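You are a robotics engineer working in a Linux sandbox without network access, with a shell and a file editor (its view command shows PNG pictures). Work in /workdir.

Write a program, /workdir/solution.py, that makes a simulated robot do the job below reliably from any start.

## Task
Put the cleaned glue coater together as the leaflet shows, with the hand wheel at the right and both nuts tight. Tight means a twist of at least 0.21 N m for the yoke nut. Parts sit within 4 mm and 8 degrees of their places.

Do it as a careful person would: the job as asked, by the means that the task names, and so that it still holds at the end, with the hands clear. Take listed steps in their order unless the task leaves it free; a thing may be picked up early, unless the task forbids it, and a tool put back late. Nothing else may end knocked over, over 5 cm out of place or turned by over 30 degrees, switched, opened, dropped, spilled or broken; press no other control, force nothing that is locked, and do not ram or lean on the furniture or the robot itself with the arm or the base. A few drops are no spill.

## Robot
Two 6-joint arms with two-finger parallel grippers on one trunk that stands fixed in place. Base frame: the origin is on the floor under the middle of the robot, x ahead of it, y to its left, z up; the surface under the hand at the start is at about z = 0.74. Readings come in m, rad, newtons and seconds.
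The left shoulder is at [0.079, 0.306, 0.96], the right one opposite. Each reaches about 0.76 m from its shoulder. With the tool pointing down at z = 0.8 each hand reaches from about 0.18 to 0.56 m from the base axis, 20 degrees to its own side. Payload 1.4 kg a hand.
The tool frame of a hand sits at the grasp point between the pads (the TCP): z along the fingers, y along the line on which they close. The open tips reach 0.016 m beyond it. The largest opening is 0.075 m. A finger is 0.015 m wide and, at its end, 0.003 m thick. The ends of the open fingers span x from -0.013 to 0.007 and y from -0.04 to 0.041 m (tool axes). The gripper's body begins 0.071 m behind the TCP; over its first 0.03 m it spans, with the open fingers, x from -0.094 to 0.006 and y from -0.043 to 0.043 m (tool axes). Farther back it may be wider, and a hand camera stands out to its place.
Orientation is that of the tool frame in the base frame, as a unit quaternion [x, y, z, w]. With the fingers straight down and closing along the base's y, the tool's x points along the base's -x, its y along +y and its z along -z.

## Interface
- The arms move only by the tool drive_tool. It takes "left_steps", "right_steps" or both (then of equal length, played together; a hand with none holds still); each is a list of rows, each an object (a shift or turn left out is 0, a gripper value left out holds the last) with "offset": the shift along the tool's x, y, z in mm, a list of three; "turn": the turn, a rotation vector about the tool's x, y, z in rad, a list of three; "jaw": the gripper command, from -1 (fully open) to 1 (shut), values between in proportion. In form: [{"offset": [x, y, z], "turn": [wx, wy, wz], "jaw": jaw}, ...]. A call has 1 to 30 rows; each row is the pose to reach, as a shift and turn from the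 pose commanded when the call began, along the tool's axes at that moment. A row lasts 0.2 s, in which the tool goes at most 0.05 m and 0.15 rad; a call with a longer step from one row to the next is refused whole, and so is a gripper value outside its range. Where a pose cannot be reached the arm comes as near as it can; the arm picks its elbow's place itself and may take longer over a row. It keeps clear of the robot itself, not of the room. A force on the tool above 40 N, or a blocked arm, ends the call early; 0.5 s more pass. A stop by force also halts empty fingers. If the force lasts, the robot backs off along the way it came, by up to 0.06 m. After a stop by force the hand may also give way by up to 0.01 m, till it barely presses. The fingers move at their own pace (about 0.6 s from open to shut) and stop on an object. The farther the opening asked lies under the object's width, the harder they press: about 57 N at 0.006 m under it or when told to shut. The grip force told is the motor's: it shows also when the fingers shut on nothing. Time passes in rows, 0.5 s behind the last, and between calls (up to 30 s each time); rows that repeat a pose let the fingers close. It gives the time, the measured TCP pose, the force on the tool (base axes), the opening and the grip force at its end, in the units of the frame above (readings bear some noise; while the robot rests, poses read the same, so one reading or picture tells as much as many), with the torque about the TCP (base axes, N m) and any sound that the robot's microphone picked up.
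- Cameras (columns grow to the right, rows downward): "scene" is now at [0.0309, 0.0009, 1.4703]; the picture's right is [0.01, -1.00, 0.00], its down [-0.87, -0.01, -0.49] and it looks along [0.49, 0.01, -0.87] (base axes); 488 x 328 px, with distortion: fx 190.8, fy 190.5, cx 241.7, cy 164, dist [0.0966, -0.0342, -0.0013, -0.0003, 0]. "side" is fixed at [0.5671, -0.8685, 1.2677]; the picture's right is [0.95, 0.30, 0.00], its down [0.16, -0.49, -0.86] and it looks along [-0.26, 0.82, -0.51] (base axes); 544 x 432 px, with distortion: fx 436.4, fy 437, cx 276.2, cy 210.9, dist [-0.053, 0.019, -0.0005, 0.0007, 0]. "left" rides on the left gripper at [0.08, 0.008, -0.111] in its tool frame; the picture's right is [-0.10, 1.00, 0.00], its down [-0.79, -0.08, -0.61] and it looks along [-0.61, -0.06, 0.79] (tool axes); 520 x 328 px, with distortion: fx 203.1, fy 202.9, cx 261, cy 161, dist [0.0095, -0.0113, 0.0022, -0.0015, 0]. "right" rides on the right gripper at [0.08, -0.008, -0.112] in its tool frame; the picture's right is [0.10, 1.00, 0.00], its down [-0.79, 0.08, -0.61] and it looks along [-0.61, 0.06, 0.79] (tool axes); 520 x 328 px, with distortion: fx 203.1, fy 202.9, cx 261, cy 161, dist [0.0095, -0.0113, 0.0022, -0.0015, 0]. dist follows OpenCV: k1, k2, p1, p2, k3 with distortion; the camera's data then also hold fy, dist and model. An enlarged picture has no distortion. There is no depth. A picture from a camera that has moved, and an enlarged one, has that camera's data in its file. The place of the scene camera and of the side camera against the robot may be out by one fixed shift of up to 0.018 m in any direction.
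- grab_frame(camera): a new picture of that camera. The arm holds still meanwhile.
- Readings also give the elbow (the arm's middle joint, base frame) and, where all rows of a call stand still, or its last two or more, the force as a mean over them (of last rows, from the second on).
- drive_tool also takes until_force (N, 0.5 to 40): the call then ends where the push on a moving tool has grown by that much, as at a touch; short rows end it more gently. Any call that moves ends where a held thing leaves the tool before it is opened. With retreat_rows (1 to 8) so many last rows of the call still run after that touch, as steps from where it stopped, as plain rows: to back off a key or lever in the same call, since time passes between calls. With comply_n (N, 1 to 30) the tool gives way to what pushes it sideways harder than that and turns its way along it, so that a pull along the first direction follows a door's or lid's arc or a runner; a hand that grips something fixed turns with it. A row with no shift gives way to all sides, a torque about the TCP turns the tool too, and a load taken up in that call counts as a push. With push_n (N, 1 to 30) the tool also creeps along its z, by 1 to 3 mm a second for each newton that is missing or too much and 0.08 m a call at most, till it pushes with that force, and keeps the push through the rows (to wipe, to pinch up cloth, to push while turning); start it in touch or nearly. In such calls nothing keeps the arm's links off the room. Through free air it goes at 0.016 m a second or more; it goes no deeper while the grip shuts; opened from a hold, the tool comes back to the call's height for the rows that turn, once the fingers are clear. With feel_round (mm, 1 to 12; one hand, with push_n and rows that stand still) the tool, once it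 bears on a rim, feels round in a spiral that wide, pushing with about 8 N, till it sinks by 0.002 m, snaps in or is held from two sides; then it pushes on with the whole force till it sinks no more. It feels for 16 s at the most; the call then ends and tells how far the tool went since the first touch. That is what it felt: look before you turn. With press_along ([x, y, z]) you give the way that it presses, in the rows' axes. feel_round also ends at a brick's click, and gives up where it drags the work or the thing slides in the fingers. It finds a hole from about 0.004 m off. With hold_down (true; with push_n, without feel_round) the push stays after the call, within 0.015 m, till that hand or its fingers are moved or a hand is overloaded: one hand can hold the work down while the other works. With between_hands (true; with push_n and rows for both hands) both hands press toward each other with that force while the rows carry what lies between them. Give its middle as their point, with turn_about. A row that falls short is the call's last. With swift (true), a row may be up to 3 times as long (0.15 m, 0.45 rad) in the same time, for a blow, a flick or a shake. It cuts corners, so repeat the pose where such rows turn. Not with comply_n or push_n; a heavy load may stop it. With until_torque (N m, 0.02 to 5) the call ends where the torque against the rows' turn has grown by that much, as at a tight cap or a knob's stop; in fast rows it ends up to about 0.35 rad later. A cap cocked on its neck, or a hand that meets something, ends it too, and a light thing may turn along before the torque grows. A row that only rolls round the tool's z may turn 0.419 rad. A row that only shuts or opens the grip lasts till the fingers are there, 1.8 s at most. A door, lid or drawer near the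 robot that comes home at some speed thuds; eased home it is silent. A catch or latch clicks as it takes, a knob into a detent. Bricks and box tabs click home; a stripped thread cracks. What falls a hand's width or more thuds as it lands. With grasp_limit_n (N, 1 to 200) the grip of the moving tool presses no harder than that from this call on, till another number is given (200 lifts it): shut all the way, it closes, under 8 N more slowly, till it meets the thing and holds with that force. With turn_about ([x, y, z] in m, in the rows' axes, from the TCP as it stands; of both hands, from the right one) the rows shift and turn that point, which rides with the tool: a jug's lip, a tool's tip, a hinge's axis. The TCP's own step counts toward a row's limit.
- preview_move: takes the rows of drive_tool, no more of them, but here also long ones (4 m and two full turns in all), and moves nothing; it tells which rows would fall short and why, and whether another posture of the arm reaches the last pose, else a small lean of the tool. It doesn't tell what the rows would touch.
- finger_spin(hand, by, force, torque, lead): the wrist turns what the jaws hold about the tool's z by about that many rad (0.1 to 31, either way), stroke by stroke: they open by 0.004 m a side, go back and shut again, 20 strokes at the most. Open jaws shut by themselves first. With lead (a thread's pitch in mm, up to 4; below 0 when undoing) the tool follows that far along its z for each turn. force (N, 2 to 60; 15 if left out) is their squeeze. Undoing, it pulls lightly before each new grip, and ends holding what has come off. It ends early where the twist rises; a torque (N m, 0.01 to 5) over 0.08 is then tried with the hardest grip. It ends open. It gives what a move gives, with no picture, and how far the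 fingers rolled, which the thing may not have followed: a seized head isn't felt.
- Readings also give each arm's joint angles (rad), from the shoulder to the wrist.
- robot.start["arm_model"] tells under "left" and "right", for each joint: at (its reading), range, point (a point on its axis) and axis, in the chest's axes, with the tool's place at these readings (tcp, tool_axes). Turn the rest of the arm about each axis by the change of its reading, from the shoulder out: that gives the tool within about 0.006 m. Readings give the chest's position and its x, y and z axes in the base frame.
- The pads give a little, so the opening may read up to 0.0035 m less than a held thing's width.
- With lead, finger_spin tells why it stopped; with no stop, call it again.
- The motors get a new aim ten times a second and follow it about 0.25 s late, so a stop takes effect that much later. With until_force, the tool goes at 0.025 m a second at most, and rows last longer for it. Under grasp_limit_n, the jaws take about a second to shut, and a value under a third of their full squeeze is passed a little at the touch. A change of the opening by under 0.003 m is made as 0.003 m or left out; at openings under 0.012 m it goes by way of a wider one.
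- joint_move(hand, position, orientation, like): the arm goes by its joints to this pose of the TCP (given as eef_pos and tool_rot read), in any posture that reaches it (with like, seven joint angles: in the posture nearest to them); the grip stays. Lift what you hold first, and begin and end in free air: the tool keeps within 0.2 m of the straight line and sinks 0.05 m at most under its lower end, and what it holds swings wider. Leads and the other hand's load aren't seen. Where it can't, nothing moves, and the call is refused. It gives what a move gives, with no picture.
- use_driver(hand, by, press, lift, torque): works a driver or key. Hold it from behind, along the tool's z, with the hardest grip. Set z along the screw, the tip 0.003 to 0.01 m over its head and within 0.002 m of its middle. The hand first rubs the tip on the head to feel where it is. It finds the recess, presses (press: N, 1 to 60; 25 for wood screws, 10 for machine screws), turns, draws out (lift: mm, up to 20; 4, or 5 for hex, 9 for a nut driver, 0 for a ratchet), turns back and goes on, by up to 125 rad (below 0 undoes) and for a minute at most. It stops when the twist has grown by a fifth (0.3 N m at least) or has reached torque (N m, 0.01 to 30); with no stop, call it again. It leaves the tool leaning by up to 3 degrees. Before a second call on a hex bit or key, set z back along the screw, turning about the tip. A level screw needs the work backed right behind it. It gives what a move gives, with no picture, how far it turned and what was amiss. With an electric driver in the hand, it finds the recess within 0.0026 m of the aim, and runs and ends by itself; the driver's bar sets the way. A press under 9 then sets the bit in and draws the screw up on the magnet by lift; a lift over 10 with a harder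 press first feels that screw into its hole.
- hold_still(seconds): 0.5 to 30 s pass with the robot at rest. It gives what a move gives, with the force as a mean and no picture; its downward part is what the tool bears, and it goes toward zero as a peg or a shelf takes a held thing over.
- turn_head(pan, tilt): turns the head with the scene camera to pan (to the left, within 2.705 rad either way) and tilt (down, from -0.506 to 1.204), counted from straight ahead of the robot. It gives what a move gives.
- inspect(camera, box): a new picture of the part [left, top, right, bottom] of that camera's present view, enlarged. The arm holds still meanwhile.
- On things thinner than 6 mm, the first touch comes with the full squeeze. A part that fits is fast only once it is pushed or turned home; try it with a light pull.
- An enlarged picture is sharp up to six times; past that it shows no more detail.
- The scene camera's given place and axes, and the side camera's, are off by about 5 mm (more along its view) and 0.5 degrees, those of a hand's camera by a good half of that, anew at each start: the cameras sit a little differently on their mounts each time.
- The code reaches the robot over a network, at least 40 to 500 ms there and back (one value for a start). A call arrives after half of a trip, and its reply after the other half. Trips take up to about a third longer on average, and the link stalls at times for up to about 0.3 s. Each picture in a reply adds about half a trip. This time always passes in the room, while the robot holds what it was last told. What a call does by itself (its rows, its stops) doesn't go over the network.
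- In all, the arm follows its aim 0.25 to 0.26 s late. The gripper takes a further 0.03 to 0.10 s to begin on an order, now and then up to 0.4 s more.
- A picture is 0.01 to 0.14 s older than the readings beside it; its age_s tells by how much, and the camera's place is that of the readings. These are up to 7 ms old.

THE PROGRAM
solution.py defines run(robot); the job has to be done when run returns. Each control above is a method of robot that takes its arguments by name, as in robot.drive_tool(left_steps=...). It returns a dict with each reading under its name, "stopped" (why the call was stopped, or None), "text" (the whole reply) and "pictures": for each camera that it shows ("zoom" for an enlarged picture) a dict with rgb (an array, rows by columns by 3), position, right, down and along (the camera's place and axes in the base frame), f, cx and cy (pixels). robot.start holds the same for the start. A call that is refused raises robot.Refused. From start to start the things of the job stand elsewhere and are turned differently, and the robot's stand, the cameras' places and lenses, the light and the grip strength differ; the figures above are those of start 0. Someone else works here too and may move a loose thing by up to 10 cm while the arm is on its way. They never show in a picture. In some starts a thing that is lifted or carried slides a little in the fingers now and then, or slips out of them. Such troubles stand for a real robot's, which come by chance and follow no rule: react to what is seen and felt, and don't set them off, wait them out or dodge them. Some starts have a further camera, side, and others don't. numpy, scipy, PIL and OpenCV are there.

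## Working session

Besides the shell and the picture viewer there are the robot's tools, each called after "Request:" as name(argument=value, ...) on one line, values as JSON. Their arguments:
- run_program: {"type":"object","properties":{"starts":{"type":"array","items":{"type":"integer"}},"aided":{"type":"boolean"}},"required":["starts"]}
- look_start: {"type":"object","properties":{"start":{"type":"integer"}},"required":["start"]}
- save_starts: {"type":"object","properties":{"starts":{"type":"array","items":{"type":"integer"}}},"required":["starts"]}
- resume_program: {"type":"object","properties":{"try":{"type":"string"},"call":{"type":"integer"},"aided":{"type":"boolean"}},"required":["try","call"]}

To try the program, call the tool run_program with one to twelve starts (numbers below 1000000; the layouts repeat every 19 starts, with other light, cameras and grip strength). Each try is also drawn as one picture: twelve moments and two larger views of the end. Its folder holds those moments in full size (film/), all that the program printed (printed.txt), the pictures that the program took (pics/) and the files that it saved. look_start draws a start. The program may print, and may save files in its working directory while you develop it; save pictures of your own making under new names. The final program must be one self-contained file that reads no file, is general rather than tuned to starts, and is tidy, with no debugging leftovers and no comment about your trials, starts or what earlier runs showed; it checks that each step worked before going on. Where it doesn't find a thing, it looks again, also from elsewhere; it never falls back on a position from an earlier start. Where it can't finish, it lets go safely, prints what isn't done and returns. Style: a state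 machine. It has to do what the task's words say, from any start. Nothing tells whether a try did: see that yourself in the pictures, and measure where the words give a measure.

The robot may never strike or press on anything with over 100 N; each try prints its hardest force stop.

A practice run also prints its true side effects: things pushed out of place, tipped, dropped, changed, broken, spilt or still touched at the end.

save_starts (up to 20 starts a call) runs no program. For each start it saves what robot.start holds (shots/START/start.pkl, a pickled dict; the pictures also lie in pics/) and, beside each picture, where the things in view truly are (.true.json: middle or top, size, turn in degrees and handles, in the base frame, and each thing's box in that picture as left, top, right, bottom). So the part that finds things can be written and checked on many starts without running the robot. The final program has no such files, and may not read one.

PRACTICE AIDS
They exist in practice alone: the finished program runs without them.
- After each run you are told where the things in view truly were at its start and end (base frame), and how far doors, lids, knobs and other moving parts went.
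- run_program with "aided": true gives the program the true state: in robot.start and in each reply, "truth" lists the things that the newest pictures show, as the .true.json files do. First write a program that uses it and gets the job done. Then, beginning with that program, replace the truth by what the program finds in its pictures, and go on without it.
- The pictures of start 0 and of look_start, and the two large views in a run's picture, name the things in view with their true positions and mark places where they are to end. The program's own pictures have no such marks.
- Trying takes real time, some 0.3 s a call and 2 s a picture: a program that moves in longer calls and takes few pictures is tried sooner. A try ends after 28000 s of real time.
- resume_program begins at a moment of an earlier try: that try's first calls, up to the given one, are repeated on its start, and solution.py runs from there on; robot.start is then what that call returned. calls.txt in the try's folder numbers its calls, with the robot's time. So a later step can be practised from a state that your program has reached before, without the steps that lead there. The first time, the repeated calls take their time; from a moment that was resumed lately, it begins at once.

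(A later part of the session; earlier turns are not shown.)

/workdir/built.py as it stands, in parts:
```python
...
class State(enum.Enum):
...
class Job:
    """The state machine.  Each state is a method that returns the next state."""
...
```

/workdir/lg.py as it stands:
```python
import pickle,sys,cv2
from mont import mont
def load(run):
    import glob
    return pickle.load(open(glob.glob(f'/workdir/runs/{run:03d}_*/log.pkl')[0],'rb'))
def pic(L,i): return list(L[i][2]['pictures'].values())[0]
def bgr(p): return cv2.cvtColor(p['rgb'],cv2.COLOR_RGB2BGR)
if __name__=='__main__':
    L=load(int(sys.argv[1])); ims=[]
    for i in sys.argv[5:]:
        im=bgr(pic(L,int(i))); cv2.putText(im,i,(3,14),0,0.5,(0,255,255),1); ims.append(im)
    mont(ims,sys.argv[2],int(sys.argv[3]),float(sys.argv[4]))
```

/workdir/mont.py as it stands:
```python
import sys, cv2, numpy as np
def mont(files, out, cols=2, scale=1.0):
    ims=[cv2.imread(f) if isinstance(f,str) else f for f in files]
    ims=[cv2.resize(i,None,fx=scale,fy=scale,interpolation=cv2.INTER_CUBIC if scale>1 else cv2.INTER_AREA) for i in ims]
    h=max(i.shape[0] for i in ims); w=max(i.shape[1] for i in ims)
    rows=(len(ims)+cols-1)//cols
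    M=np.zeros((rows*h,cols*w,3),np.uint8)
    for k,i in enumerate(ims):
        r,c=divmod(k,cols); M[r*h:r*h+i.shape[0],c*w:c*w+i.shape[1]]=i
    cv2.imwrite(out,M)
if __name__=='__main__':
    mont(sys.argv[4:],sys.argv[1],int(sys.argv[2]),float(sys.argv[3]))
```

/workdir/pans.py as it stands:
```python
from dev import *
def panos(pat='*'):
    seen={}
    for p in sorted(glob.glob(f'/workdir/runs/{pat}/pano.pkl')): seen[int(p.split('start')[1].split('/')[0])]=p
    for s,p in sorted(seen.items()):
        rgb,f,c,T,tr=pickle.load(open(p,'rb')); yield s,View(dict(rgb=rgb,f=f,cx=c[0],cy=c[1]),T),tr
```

```bash
cd /workdir; cat src/i_fit.py src/x_dev.py; cat dev.py
```

```text
# ---------------------------------------------------------------- fitting a part

class Fitting:
    """A held part on its way into a seat.  Heights count from the seat; axes are the frame's."""

    def __init__(self, arm, bench, leg):
        self.arm, self.bench, self.seat = arm, bench, leg.goal.seat
        self.drop = leg.goal.drop_for(leg.leave)
        self.at = self.seat.home(inv(bench.frame.T) @ leg.leave @ arm.grip)
        if self.seat.kind is SLEEVE:
            pins = [apply(inv(bench.frame.T), t.place) for t in bench.things if t.kind is UPPER]
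            self.at[:2, 3] = min(pins, key=lambda pin: norm(pin - self.at[:3, 3]))[:2]
        self.foot = np.r_[self.at[:2, 3], self.seat.kind.lowest(self.at)]

    def over(self, height, shift=(0, 0), lean=(0, 0)):
        """The tool pose that holds the part so high, shifted and leaning."""
        leaning = about(self.foot, rot(np.r_[lean, 0])) @ self.at
        return self.bench.frame.T @ shifted(leaning, np.r_[shift, height]) @ inv(self.arm.grip)

    def push(self, x, y, z):
        return self.bench.frame.T[:3, :3] @ (x, y, z)

    @property
    def offset(self):
        """Where the part's foot is, from its place in the seat."""
        return apply(inv(self.bench.frame.T) @ self.arm.load @ inv(self.at), self.foot) - self.foot

    def look(self, spread):
        """Measures the part in the fingers, and the frame."""
        arm, bench = self.arm, self.bench
        views = [arm.look(extent(self.seat.kind.shape, arm.load), 10 * MM)]
        measure_grip(arm, bench, views[0], 1 * MM)
        if not sight_frame(arm, bench, views, spread):
            raise Trouble("the frame does not show where it was")

    def approaches(self):
        """The shifts and leans in which the gripper has room at the mouth, the larger leans first."""
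        arm, seat = self.arm, self.seat
        cloud, ways = self.bench.cloud([arm.held]), []
        for size, corner in itertools.product((1, 0.6, 0.25), np.array([(1, 1), (-1, -1), (1, -1), (-1, 1)])):
            aside, lean = seat.aside * corner, seat.lean * corner[::-1] * size
            tools = np.array([self.over(seat.mouth + h * MM, aside * s, lean) for h, s in ((6, 1), (0, 1), (-3, 0))])
            apart = self.bench.clearance(arm.linkage, tools, arm.gap, cloud)[0].min()
            slack = arm.linkage.slack(arm.linkage.joints(tools)).min()
            if apart > 1.5 * MM and slack > 0.02 and not any(np.allclose(aside, w[0]) for w in ways):
                ways.append((aside, lean))
        return ways or [(seat.aside * s, (0, 0)) for s in SIDES]

    def peck(self, shift):
        """Lowers the part straight onto its guides."""
        arm, mouth = self.arm, self.seat.mouth
        hover = self.over(mouth + 3.5 * MM, shift)
        arm.move(hover, pace=2 * MM)
        arm.settle(hover, 0.8 * MM)
        a = self.offset
        arm.press((self.over(mouth - 2 * MM, shift), NO_PUSH),
                  (self.over(max(mouth - 9 * MM, self.drop - 2 * MM), shift), NO_PUSH), pace=1 * MM)
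        note("  peck", shift / MM, *[(v - mouth * EZ) / MM for v in (a, self.offset)])

    def catch(self, aside, lean):
        """Sets the part on its guides, slides it till an edge catches, and rights it."""
        arm, mouth = self.arm, self.seat.mouth
        x, y = -np.sign(aside) * self.seat.shove
        hover = self.over(mouth + 6 * MM, aside, lean)
        arm.move(self.over(mouth + 9 * MM), hover, pace=4 * MM)
        arm.settle(hover)
        arm.press((self.over(mouth - 3 * MM, aside, lean), NO_PUSH), pace=2 * MM)
        arm.press((self.over(mouth - 3 * MM, -aside / 3, lean), self.push(x, y, -1)), pace=1 * MM)
        arm.press((self.over(mouth - 4 * MM, -aside / 3), self.push(x / 2, y / 2, -2)),
                  (self.over(max(mouth - 14 * MM, self.drop - 3 * MM)), NO_PUSH))
        note("  catch", aside / MM, np.array(lean) / DEG, (self.offset - mouth * EZ) / MM)

    def enter(self):
        """Brings the part from above into its guides."""
        arm, seat = self.arm, self.seat
        deep = min(0.55 * seat.mouth, 4 * MM)
        arm.travel(self.bench, self.over(seat.clear))
        self.look(2.5 * MM)
        arm.move(self.over(seat.mouth + 9 * MM))
        for attempt in range(24):
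            if attempt % 2 == 0:
                self.look(1 * MM)
            catches, pecks = divmod(attempt, seat.pecks + 1)
            if pecks < seat.pecks:
                self.peck(min(0.35 * attempt, 1.4) * MM * rot(2.4 * attempt * EZ)[0, :2])
            else:
                ways = self.approaches()
                self.catch(*ways[(seat.tries + catches) % len(ways)])
            if seat.mouth - self.offset[2] > deep - 1.5 * MM:
                arm.relax()
                self.look(1.5 * MM)
                note("  depth", (self.offset - seat.mouth * EZ) / MM, mm(step_between(self.bench.frame.T @ self.at, arm.load))[3:])
                if seat.mouth - self.offset[2] > deep and norm(self.offset[:2]) < 4.5 * MM:
                    return
            arm.press((self.over(seat.mouth + 7 * MM, self.offset[:2]), NO_PUSH))
        raise Trouble(f"the {seat.kind.name} does not go in")

    def lower(self):
        """Takes the part down its guides to where it is let go."""
        arm, seat = self.arm, self.seat
        for force in (1, 2):
            if self.offset[2] > self.drop + 1.7 * force * MM:
                out = self.push(seat.outward * force, 0, 0)
                arm.press((self.over(min(self.offset[2], self.drop + 9 * MM)), out),
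                          (self.over(self.drop - 1 * MM), out - 1.5 * force * EZ * (self.drop == 0)), pace=3 * MM)
                note("  down", self.drop / MM, self.offset / MM)
                arm.relax()


class Screwing:
    """A nut on its stud, and the strokes in which an arm turns it."""

    PITCH = 1.25 * MM
    TIGHT = 0.45

    def __init__(self, arm, bench, seat, tools):
        self.arm, self.bench, self.nut, self.tools = arm, bench, seat.thing, tools
        self.home = bench.frame.T @ seat.at
        self.height = self.nut.place[2] - self.home[2, 3]
        self.advance = self.PITCH * (len(tools) - 1) * STROKE_STEP / (2 * np.pi)
        self.running = [0.12]

    def path(self):
        return self.arm.linkage.joints(shifted(self.tools, max(self.height, 0) * EZ))

    def look(self):
        """Measures how high the nut stands."""
        arm, bench, nut = self.arm, self.bench, self.nut
        nut.T = shifted(self.home, self.height * EZ)
        views = [arm.look(extent(NUT.shape, nut.T), 10 * MM)]
        if sight_frame(arm, bench, views, 2 * MM):
            known = prior((0.6 * MM, 0.6 * MM, 2 * MM), 1 * DEG)
            found = fit(views[:1], [(NUT.shape, ALONE)], nut.T, known, 5 * MM, screens_near(bench, nut))
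            note("nut", found.share, (found.T[2, 3] - self.home[2, 3]) / MM)
            if found.share > 0.3:
                self.height = found.T[2, 3] - self.home[2, 3]

    def turn(self, path, first, last):
        """Turns the gripped nut along a part of the stroke; gives the torque beyond that of free running."""
        self.arm.follow(path[first + 1:last + 1], np.tile(-EZ, (last - first, 1)))
        return -self.arm.twist(self.nut.place, np.sign(path[last] - path[last - 1])) - np.median(self.running)

    def stroke(self):
        """Grips the nut and turns it, near its seat in small steps; tells whether it is tight."""
        arm, path = self.arm, self.path()
        arm.set_jaws(0.0)
        if not 25 * MM < arm.gap < 31 * MM:
            raise Trouble("the nut is not between the fingers")
        at, torque, free = 0, 0.0, int((self.height - 0.9 * MM) / self.advance * (len(path) - 1))
        while at < len(path) - 1 and torque < self.TIGHT:
            until = min(at + 1 if torque > 0.15 else max(free, at + 2), len(path) - 1)
            at, torque = until, self.turn(path, at, until)
            note("  turn", at, torque, self.height / MM, mm(step_between(arm.linkage.tool(path[at]), arm.tool)))
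        if free >= at and torque < 0.2:
            self.running.append(torque + np.median(self.running))
        arm.set_jaws(STROKE_OPENING)
        self.height -= self.advance * at / (len(path) - 1)
        return at, torque >= self.TIGHT

    def tighten(self):
        """Runs the nut down and makes it tight."""
        arm, at = self.arm, len(self.tools) // 2
        arm.opening = STROKE_OPENING
        arm.travel(self.bench, backed(shifted(self.tools[at], self.height * EZ), 40 * MM))
        self.look()
        arm.move(shifted(self.tools[at], self.height * EZ))
        turned = 0.0
        for count in itertools.count(1):
            arm.follow(np.vstack([self.path()[at::-1], self.path()[0]]))
            at, tight = self.stroke()
            turned += self.advance
            if tight or count % 3 == 0 or self.height < 2.5 * MM:
                self.look()
            if tight and self.height < 2 * MM or turned > 20 * MM:
                break
        arm.move(backed(arm.tool, STAND_OFF))
        self.nut.T = shifted(self.home, max(self.height, 0) * EZ)
        if not tight:
            raise Trouble("a nut does not get tight")


import re, pickle, sys, time, traceback
np.set_printoptions(precision=3, suppress=True, linewidth=200)
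KINDS={'coater frame':FRAME,'glue trough':TROUGH,'feed table':FEED,'steel roller':STEEL,'rubber roller':RUBBER,'yoke':YOKE,'lower bearing':LOWER,'middle bearing':MIDDLE,'upper bearing':UPPER,'spring sleeve':SLEEVE,'yoke nut':NUT}
def mm(s): return np.r_[s[:3]*1000,s[3:]/DEG].round(1)
LOG={'n':0,'f':None,'truth':{}, 'trace':[]}
def note(*a):
    if LOG['f'] is None: return
    print(LOG['n'],*[round(float(x),2) if isinstance(x,(float,np.floating)) else x for x in a],file=LOG['f'],flush=True)
class Spy:
    def __init__(s,r): s.r=r; s.start=r.start; s.Refused=r.Refused
    def __getattr__(s,name):
        def call(**kw):
            r=getattr(s.r,name)(**kw); LOG['n']+=1
            if 'truth' in r and r.get('pictures'): LOG['last']=r['truth']
            LOG['trace'].append((name,kw,{k:v for k,v in r.items() if k!='pictures'}))
            if r.get('stopped'): note('STOPPED',r['stopped'])
            for l in r['text'].split('\n'):
                if not re.match(r'(clock|left.|right.|chest|head pan|taken|truth|stopped)|.*f, cx and cy',l) or 'out of reach' in l: note('TEXT',l[:200])
            return r
        return call
LOG['fits']=[]; LOG['follow']=[]; LOG['jpg']={}
_fit=fit
def fit(views,bodies,T,known=None,reach=3*MM,screens=(),anchor=None,most=500):
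    r=_fit(views,bodies,T,known,reach,screens,anchor,most)
    if LOG['f'] is not None:
        names={id(k.shape):n for n,k in KINDS.items()}
        for v in views:
            if not hasattr(v,'key'):
                v.key=len(LOG['jpg']); LOG['jpg'][v.key]=(LOG['n'],cv2.imencode('.jpg',v.rgb,[cv2.IMWRITE_JPEG_QUALITY,96])[1],v.f,v.centre,v.T)
        sc={id(FINGER_SCREENS[1]):'f1',id(FINGER_SCREENS[-1]):'f-1',id(PALM_SCREEN):'palm',**names}
        for v in views: LOG['jpg'][v.key]=LOG['jpg'][v.key][:4]+(v.T,[(sc.get(id(s)),p,w) for s,p,w in v.screens])
        LOG['fits'].append((LOG['n'],[v.key for v in views],[(names.get(id(s)),p) for s,p in bodies],T,r.T,r.share,r.score,[(sc.get(id(s)),p,w) for s,p,w in screens],known))
    return r
_follow=Arm.follow
def follow(self,path,push=None):
    q0=self.q.copy(); lag=self.lag.copy(); n=LOG['n']
    _follow(self,path,push); free=push is None
    LOG['follow'].append((n,self.hand,q0,np.array(path),self.aim,self.q.copy(),lag,self.held.kind.name if self.held else None,self._yielding(self.q,NO_PUSH),free,push))
Arm.follow=follow
def dump(): pickle.dump({k:LOG[k] for k in('trace','fits','follow','jpg')},open('trace.pkl','wb'))
def tp(t):
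    k=KINDS[t['name']]; T=pose(t['centre'],rot(EZ*t['yaw']*DEG)); c=(k.shape.low+k.shape.high)/2
    return k,T@pose(-c+(1.5e-3*EZ+0*c if 0 else 0)) if k is not FRAME else T@pose((0,0.0178,-0.074))
def bench_of(tr):
    b=Bench(Thing(*tp([t for t in tr if t['name']=='coater frame'][0])))
    for t in tr:
        if t['name'] not in KINDS: continue
        k,T=tp(t)
        if k is FRAME: continue
        if t['tilt']>40 and k in(FEED,NUT,SLEEVE,LOWER,MIDDLE,UPPER):
            R=k.rests[{FEED:2 if t['tilt']<60 else 3,NUT:2,SLEEVE:1,LOWER:2,MIDDLE:1,UPPER:1}[k]]; T=T@R
        b.things.append(Thing(k,T))
        if k in (STEEL,RUBBER): b.fixtures=np.vstack([b.fixtures,apply(T,STANDS)])
        if k is STEEL: M=T
    R=pose(M[:3,3],rot(EZ*(yaw_of(M)+np.pi/2)))
    b.mats=[level(R@pose((0.031,0.008,0))),level(R@pose((0.034,-0.58,0)))]
    b.front=np.r_[R[:2,0],-R[:2,0]@R[:2,3]+0.187]
    y,z=np.meshgrid(np.arange(-0.21,0.21,0.008),np.arange(0.74,1.0,0.008))
    b.fixtures=np.vstack([b.fixtures,apply(R,np.c_[0.265+0*y.ravel(),y.ravel()-0.3,z.ravel()-R[2,3]])])
    return b
def survey(job):
    robot=job.robot
    for arm in job.arms:
        arm.follow(arm._spaced([arm.q,arm._lifted(arm.q,1.02,0),Arm.PARKED]))
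    robot.turn_head(pan=0.03,tilt=1.0)
    cam=View(robot.grab_frame(camera='scene')['pictures']['scene']); tr=LOG['last']
    pano=panorama(robot,cam,WORK_AREA.corners,5); pickle.dump((pano.rgb,pano.f,pano.centre,pano.T,tr),open('pano.pkl','wb'))
    job.bench=bench_of(tr)
    return State.CALIBRATE
def search(job):
    for a in job.arms: a.park(job.bench)
    job.robot.grab_frame(camera='scene'); b=job.bench
    for t in bench_of(LOG['last']).things[1:]:
        own=[o for o in b.things if o.kind is t.kind]
        if min(norm(o.place-t.place) for o in own)>0.015 and job.thing.kind is t.kind:
            job.thing.T=t.T; note('REFOUND',t.kind.name,t.place)
    return State.CHOOSE if job.berth is None else State.MAKE_ROOM
def recover(job,trouble):
    note('TROUBLE',trouble); job.setbacks+=1
    if job.setbacks>2 or any(a.held for a in job.arms) or 'no way' in str(trouble): return State.END
    return State.SEARCH
Job.survey=survey; Job.search=search; Job.recover=recover; Job.finish=lambda job: State.END
def truth_note(job):
    job.robot.grab_frame(camera='side' if 'side' in job.robot.start['pictures'] else 'scene'); fr=[t for t in LOG['last'] if t['name']=='coater frame']
    F=tp(fr[0])[1] if fr else job.bench.frame.T
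    for t in LOG['last']:
        if job.thing and KINDS.get(t['name']) is job.thing.kind:
            p=apply(inv(F),np.array(t['centre']))
            if t['name']=='coater frame': note('   TRUE',F[:3,3],t['yaw'],t['tilt'],'believed',job.bench.frame.place,yaw_of(job.bench.frame.T)/DEG)
            elif abs(p[0])<0.13 and abs(p[1])<0.1: note('   TRUE',t['name'],(p*1000).round(0),(t['yaw']-yaw_of(F)/DEG+180)%360-180,t['tilt'])
class Pk(pickle.Pickler):
    def persistent_id(s,o):
        if isinstance(o,Kind): return [n for n,k in KINDS.items() if k is o][0]
        if isinstance(o,Spy): return 'robot'
        if isinstance(o,View): return None
    def reducer_override(s,o):
        if type(o).__module__==Job.__module__ and not isinstance(o,(type,Kind,enum.Enum)) and hasattr(o,'__dict__') and not callable(o):
            d={k:v for k,v in o.__dict__.items() if k not in('scores','checked','grips','cloud','_tones','rgb')}
            return (__import__('types').SimpleNamespace,(),{**d,'_cls':type(o).__name__})
        return NotImplemented
def revive(o,seen):
    if id(o) in seen: return seen[id(o)]
    if type(o).__name__=='SimpleNamespace':
        n=seen[id(o)]=object.__new__(globals()[o._cls])
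        for k,v in o.__dict__.items():
            if k!='_cls': setattr(n,k,revive(v,seen))
        return n
    if isinstance(o,list):
        n=seen[id(o)]=[]; n+=[revive(v,seen) for v in o]; return n
    return o
def thaw(path,robot):
    class Un(pickle.Unpickler):
        def persistent_load(s,p): return robot if p=='robot' else KINDS[p]
    job,state,n=Un(open(path,'rb')).load()
    job=revive(job,{})
    for a,b in zip(sum(job.steps,[]),sum(leaflet_steps(),[])):
        a.__dict__.update({k:v for k,v in b.__dict__.items() if k not in('thing','tries')})
    job.bench.mats=[m[0] if isinstance(m,tuple) else m for m in job.bench.mats]
    for l in job.linkages: l.__dict__.setdefault('drift',np.eye(4))
    for k,v in Job.DEFAULTS.items(): job.__dict__.setdefault(k,v)
    return job,State[state],n
def checkpoint(job,state):
    if LOG.get('state') in(State.CHECK,State.PULL) and 'last' in LOG: truth_note(job)
    LOG['state']=state; note('STATE',state.name)
    Pk(open(f'ck_{LOG["n"]}.pkl','wb')).dump((job,state.name,LOG['n']))
Job.DEFAULTS={'slack_nuts':[]}
RESUME=None
def run(robot):
    LOG['f']=open('notes.txt','w'); robot=Spy(robot)
    try:
        if RESUME:
            job,state,LOG['n']=thaw(RESUME,robot)
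        else: job,state=Job(robot),State.SURVEY
        job.run(state)
    except Exception: note(traceback.format_exc()); print('crash')
    dump()
import glob,sys,pickle,json
_src=''.join(open(f).read() for f in sorted(glob.glob('/workdir/src/[a-z]_*.py')))
open('/workdir/built.py','w').write(_src)
exec(compile(_src,'/workdir/built.py','exec'),globals())
from mont import mont
from lg import load,pic
def draw(view,items,scale=2,screens=(),col=(0,255,255),im=None,crop=None):
    if im is None: im=cv2.resize(cv2.cvtColor(view.rgb,cv2.COLOR_RGB2BGR),None,fx=scale,fy=scale,interpolation=cv2.INTER_CUBIC)
    allp=[]
    for k,(shape,T) in enumerate(items):
        e=Edges(view,shape,T,list(screens)+[(s,p,-0.15e-3) for j,(s,p) in enumerate(items) if j!=k],most=None)
        for p in e.pixels: cv2.circle(im,tuple(int(round(v*8)) for v in ((p+0.5)*scale-0.5)),6,col,-1,cv2.LINE_AA,3)
        allp+=list(e.pixels)
    if crop and allp:
        a=np.array(allp)*scale; lo=np.maximum(a.min(0)-crop,0).astype(int); hi=(a.max(0)+crop).astype(int)
        im=im[lo[1]:hi[1],lo[0]:hi[0]]
    return im
def tpose(t): return pose(t['centre'],rot(EZ*t['yaw']*DEG))
if __name__=='__main__': open('/workdir/solution.py','w').write(_src.replace('RESUME=None','RESUME=%r'%('/workdir/runs/%s/ck_%s.pkl'%tuple(sys.argv[1:3]) if len(sys.argv)>2 else None)))
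```

```bash
cd /workdir; OMP_NUM_THREADS=1 python3 det.py -v 0 2>&1 | cut -c1-220
```

```text
0 spot frame 0.76 [ 0.511 -0.01   0.756] -96.61
0 mat 0.78 [ 0.458 -0.29   0.74 ] 0.03
0 mat 0.72 [0.461 0.315 0.74 ] 0.35
0   candidate rubber roller 0.65 0.74 0.03 [0.511 0.324 0.778]
0   candidate rubber roller 0.67 0.75 0.03 [0.521 0.331 0.763]
0   candidate rubber roller 0.66 0.76 0.03 [0.528 0.337 0.753]
0   candidate yoke 0.36 0.71 0.14 [0.597 0.339 0.747]
0   candidate yoke 0.29 0.26 0.18 [0.538 0.267 0.739]
0   candidate yoke 0.47 0.01 0.1 [ 0.721 -0.093  0.73 ]
0   candidate steel roller 0.27 0.53 0.18 [0.316 0.392 0.774]
0   candidate steel roller 0.21 0.42 0.51 [0.577 0.676 0.778]
0   candidate steel roller 0.21 0.19 0.37 [0.591 0.541 0.818]
0   candidate trough 0.36 0.72 0.41 [0.548 0.707 0.737]
0   candidate trough 0.34 0.75 0.25 [0.574 0.533 0.754]
0   candidate trough 0.72 0.63 0.0 [0.329 0.407 0.755]
0   candidate feed table 0.42 0.7 0.66 [0.528 0.708 0.768]
0   candidate feed table 0.54 0.87 0.84 [0.802 0.142 0.753]
0   candidate feed table 0.57 0.87 0.82 [0.769 0.136 0.777]
0   candidate sleeve 0.25 0.91 0.84 [0.755 0.619 0.745]
0   candidate sleeve 0.2 0.92 0.88 [0.769 0.639 0.748]
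0   candidate sleeve 0.27 0.81 0.58 [0.591 0.659 0.739]
0   candidate sleeve 0.22 0.89 0.85 [0.774 0.657 0.745]
0   candidate middle bearing 0.3 0.83 0.81 [0.73  0.003 0.745]
0   candidate middle bearing 0.38 0.82 0.72 [0.78  0.013 0.766]
0   candidate middle bearing 0.26 0.79 0.75 [0.776 0.145 0.77 ]
0   candidate middle bearing 0.42 0.71 0.48 [0.707 0.015 0.742]
0   candidate upper bearing 0.32 0.52 0.27 [0.429 0.224 0.754]
0   candidate upper bearing 0.27 0.52 0.48 [0.238 0.154 0.753]
0   candidate upper bearing 0.24 0.59 0.56 [ 0.233 -0.015  0.753]
0   candidate upper bearing 0.28 0.52 0.5 [0.231 0.007 0.752]
0   candidate nut 0.38 0.6 0.29 [ 0.749 -0.135  0.755]
0   candidate nut 0.36 0.65 0.28 [ 0.745 -0.043  0.747]
0   candidate nut 0.28 0.53 0.25 [0.576 0.24  0.756]
0   candidate nut 0.42 0.81 0.39 [ 0.742 -0.104  0.752]
0   candidate lower bearing 0.43 0.72 0.01 [ 0.547 -0.461  0.749]
0   candidate lower bearing 0.59 0.51 0.17 [ 0.749 -0.042  0.762]
0   candidate lower bearing 0.37 0.46 0.14 [ 0.634 -0.241  0.752]
0   candidate lower bearing 0.38 0.44 0.23 [ 0.739 -0.064  0.752]
0 frame 0.4 deg mats [(0.458, -0.29, 0), (0.461, 0.315, 0)] front [ 1.    0.   -0.26] 7 t 2 22 ['feed table 99 at [0.293, 0.121, 0.769] tilt 55', 'steel roller 99 at [0.428, 0.317, 0.777] tilt 9', 'rubber roller 19 at [0
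```

View /workdir/v/det0.png

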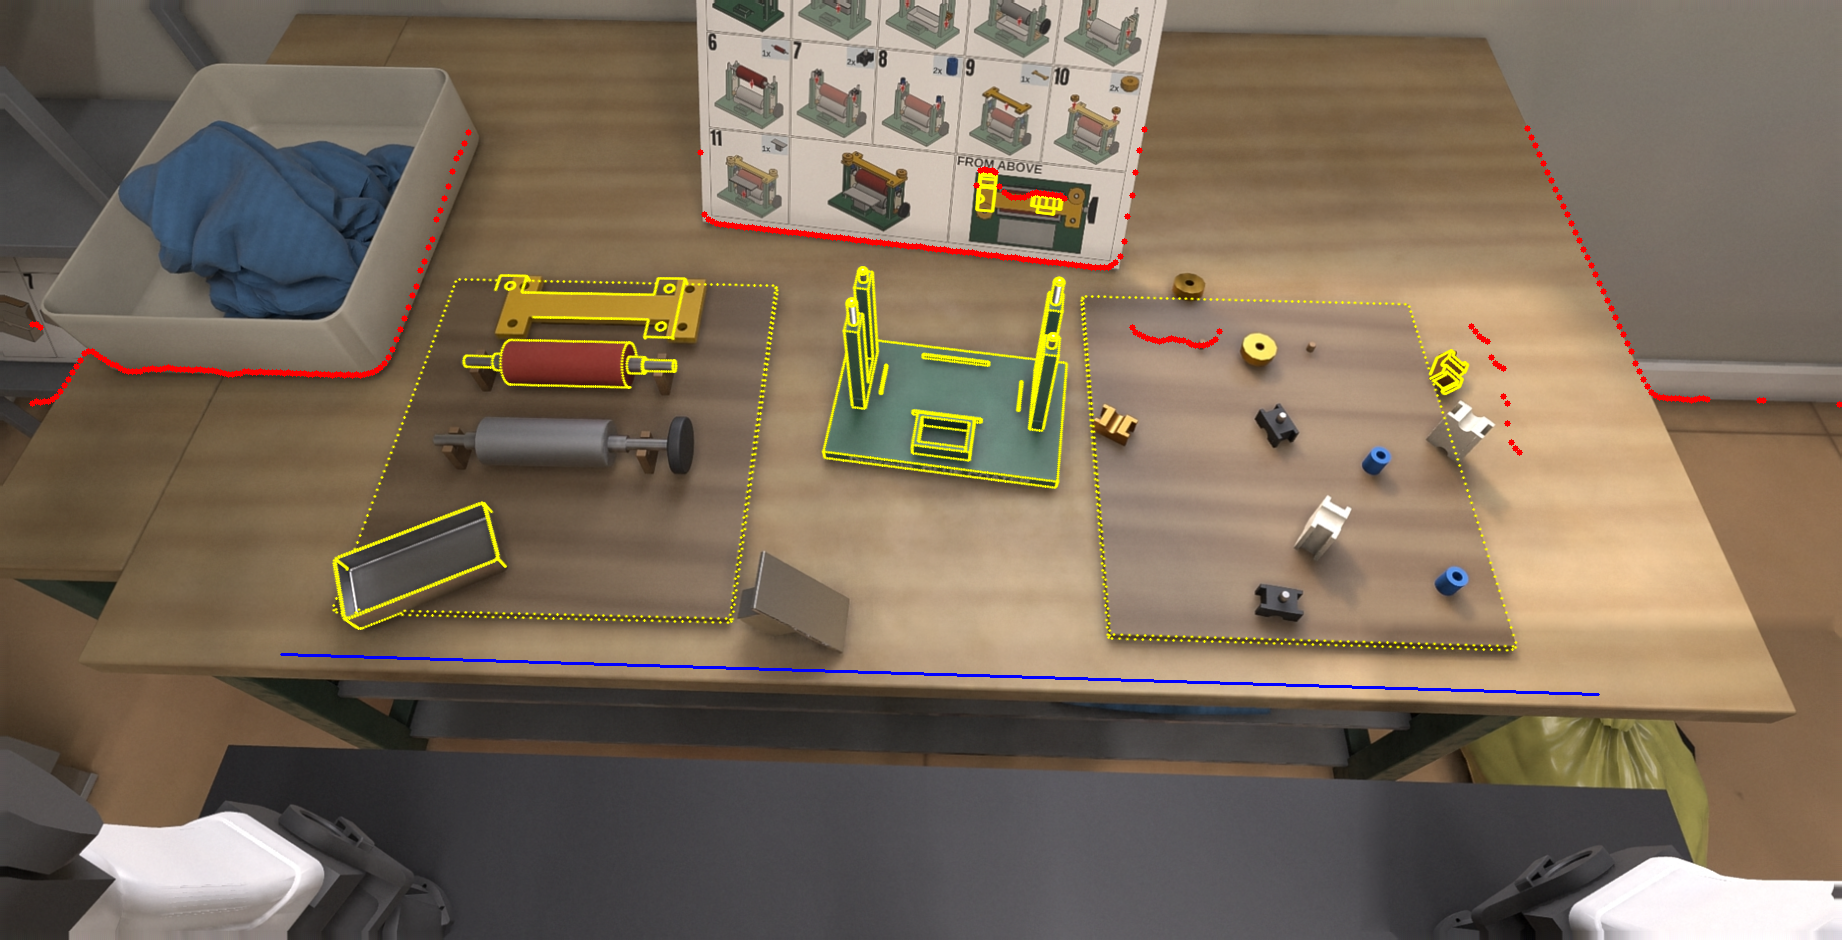

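View /workdir/v/odd0.png

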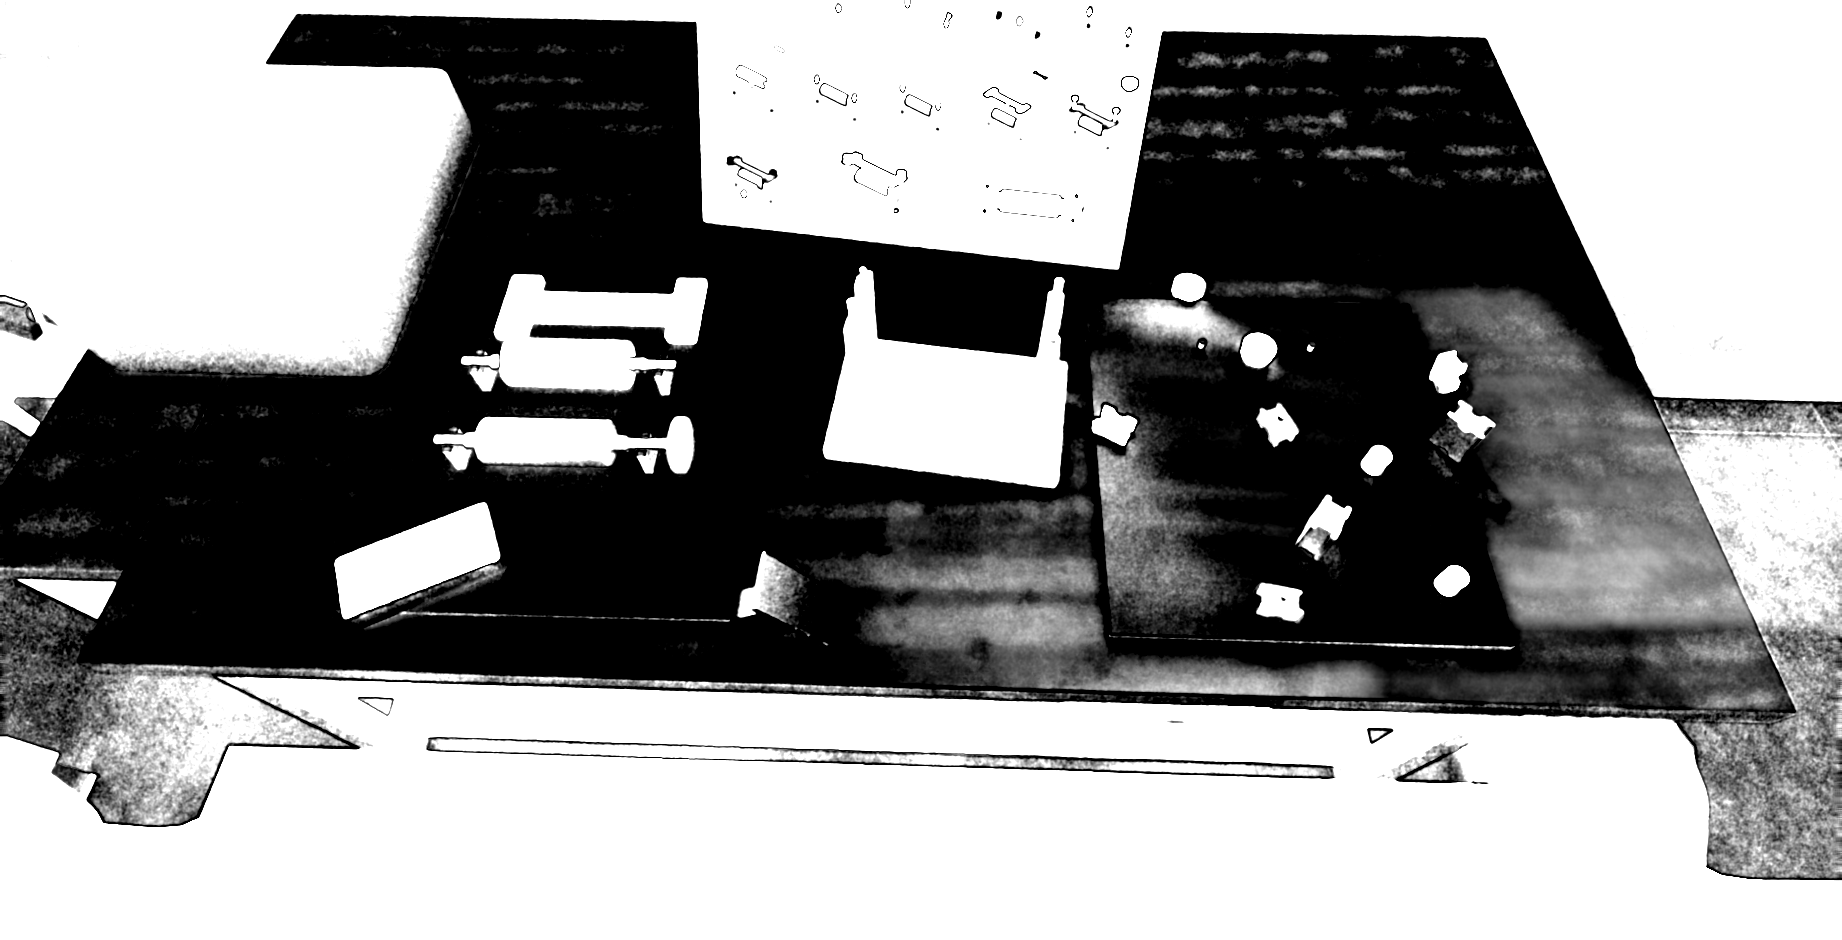

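```bash
cd /workdir; cat > src/y_exp.py <<'E'
Job.calibrate=lambda job: State.END
E
python3 dev.py
```

```text
(no output)
```

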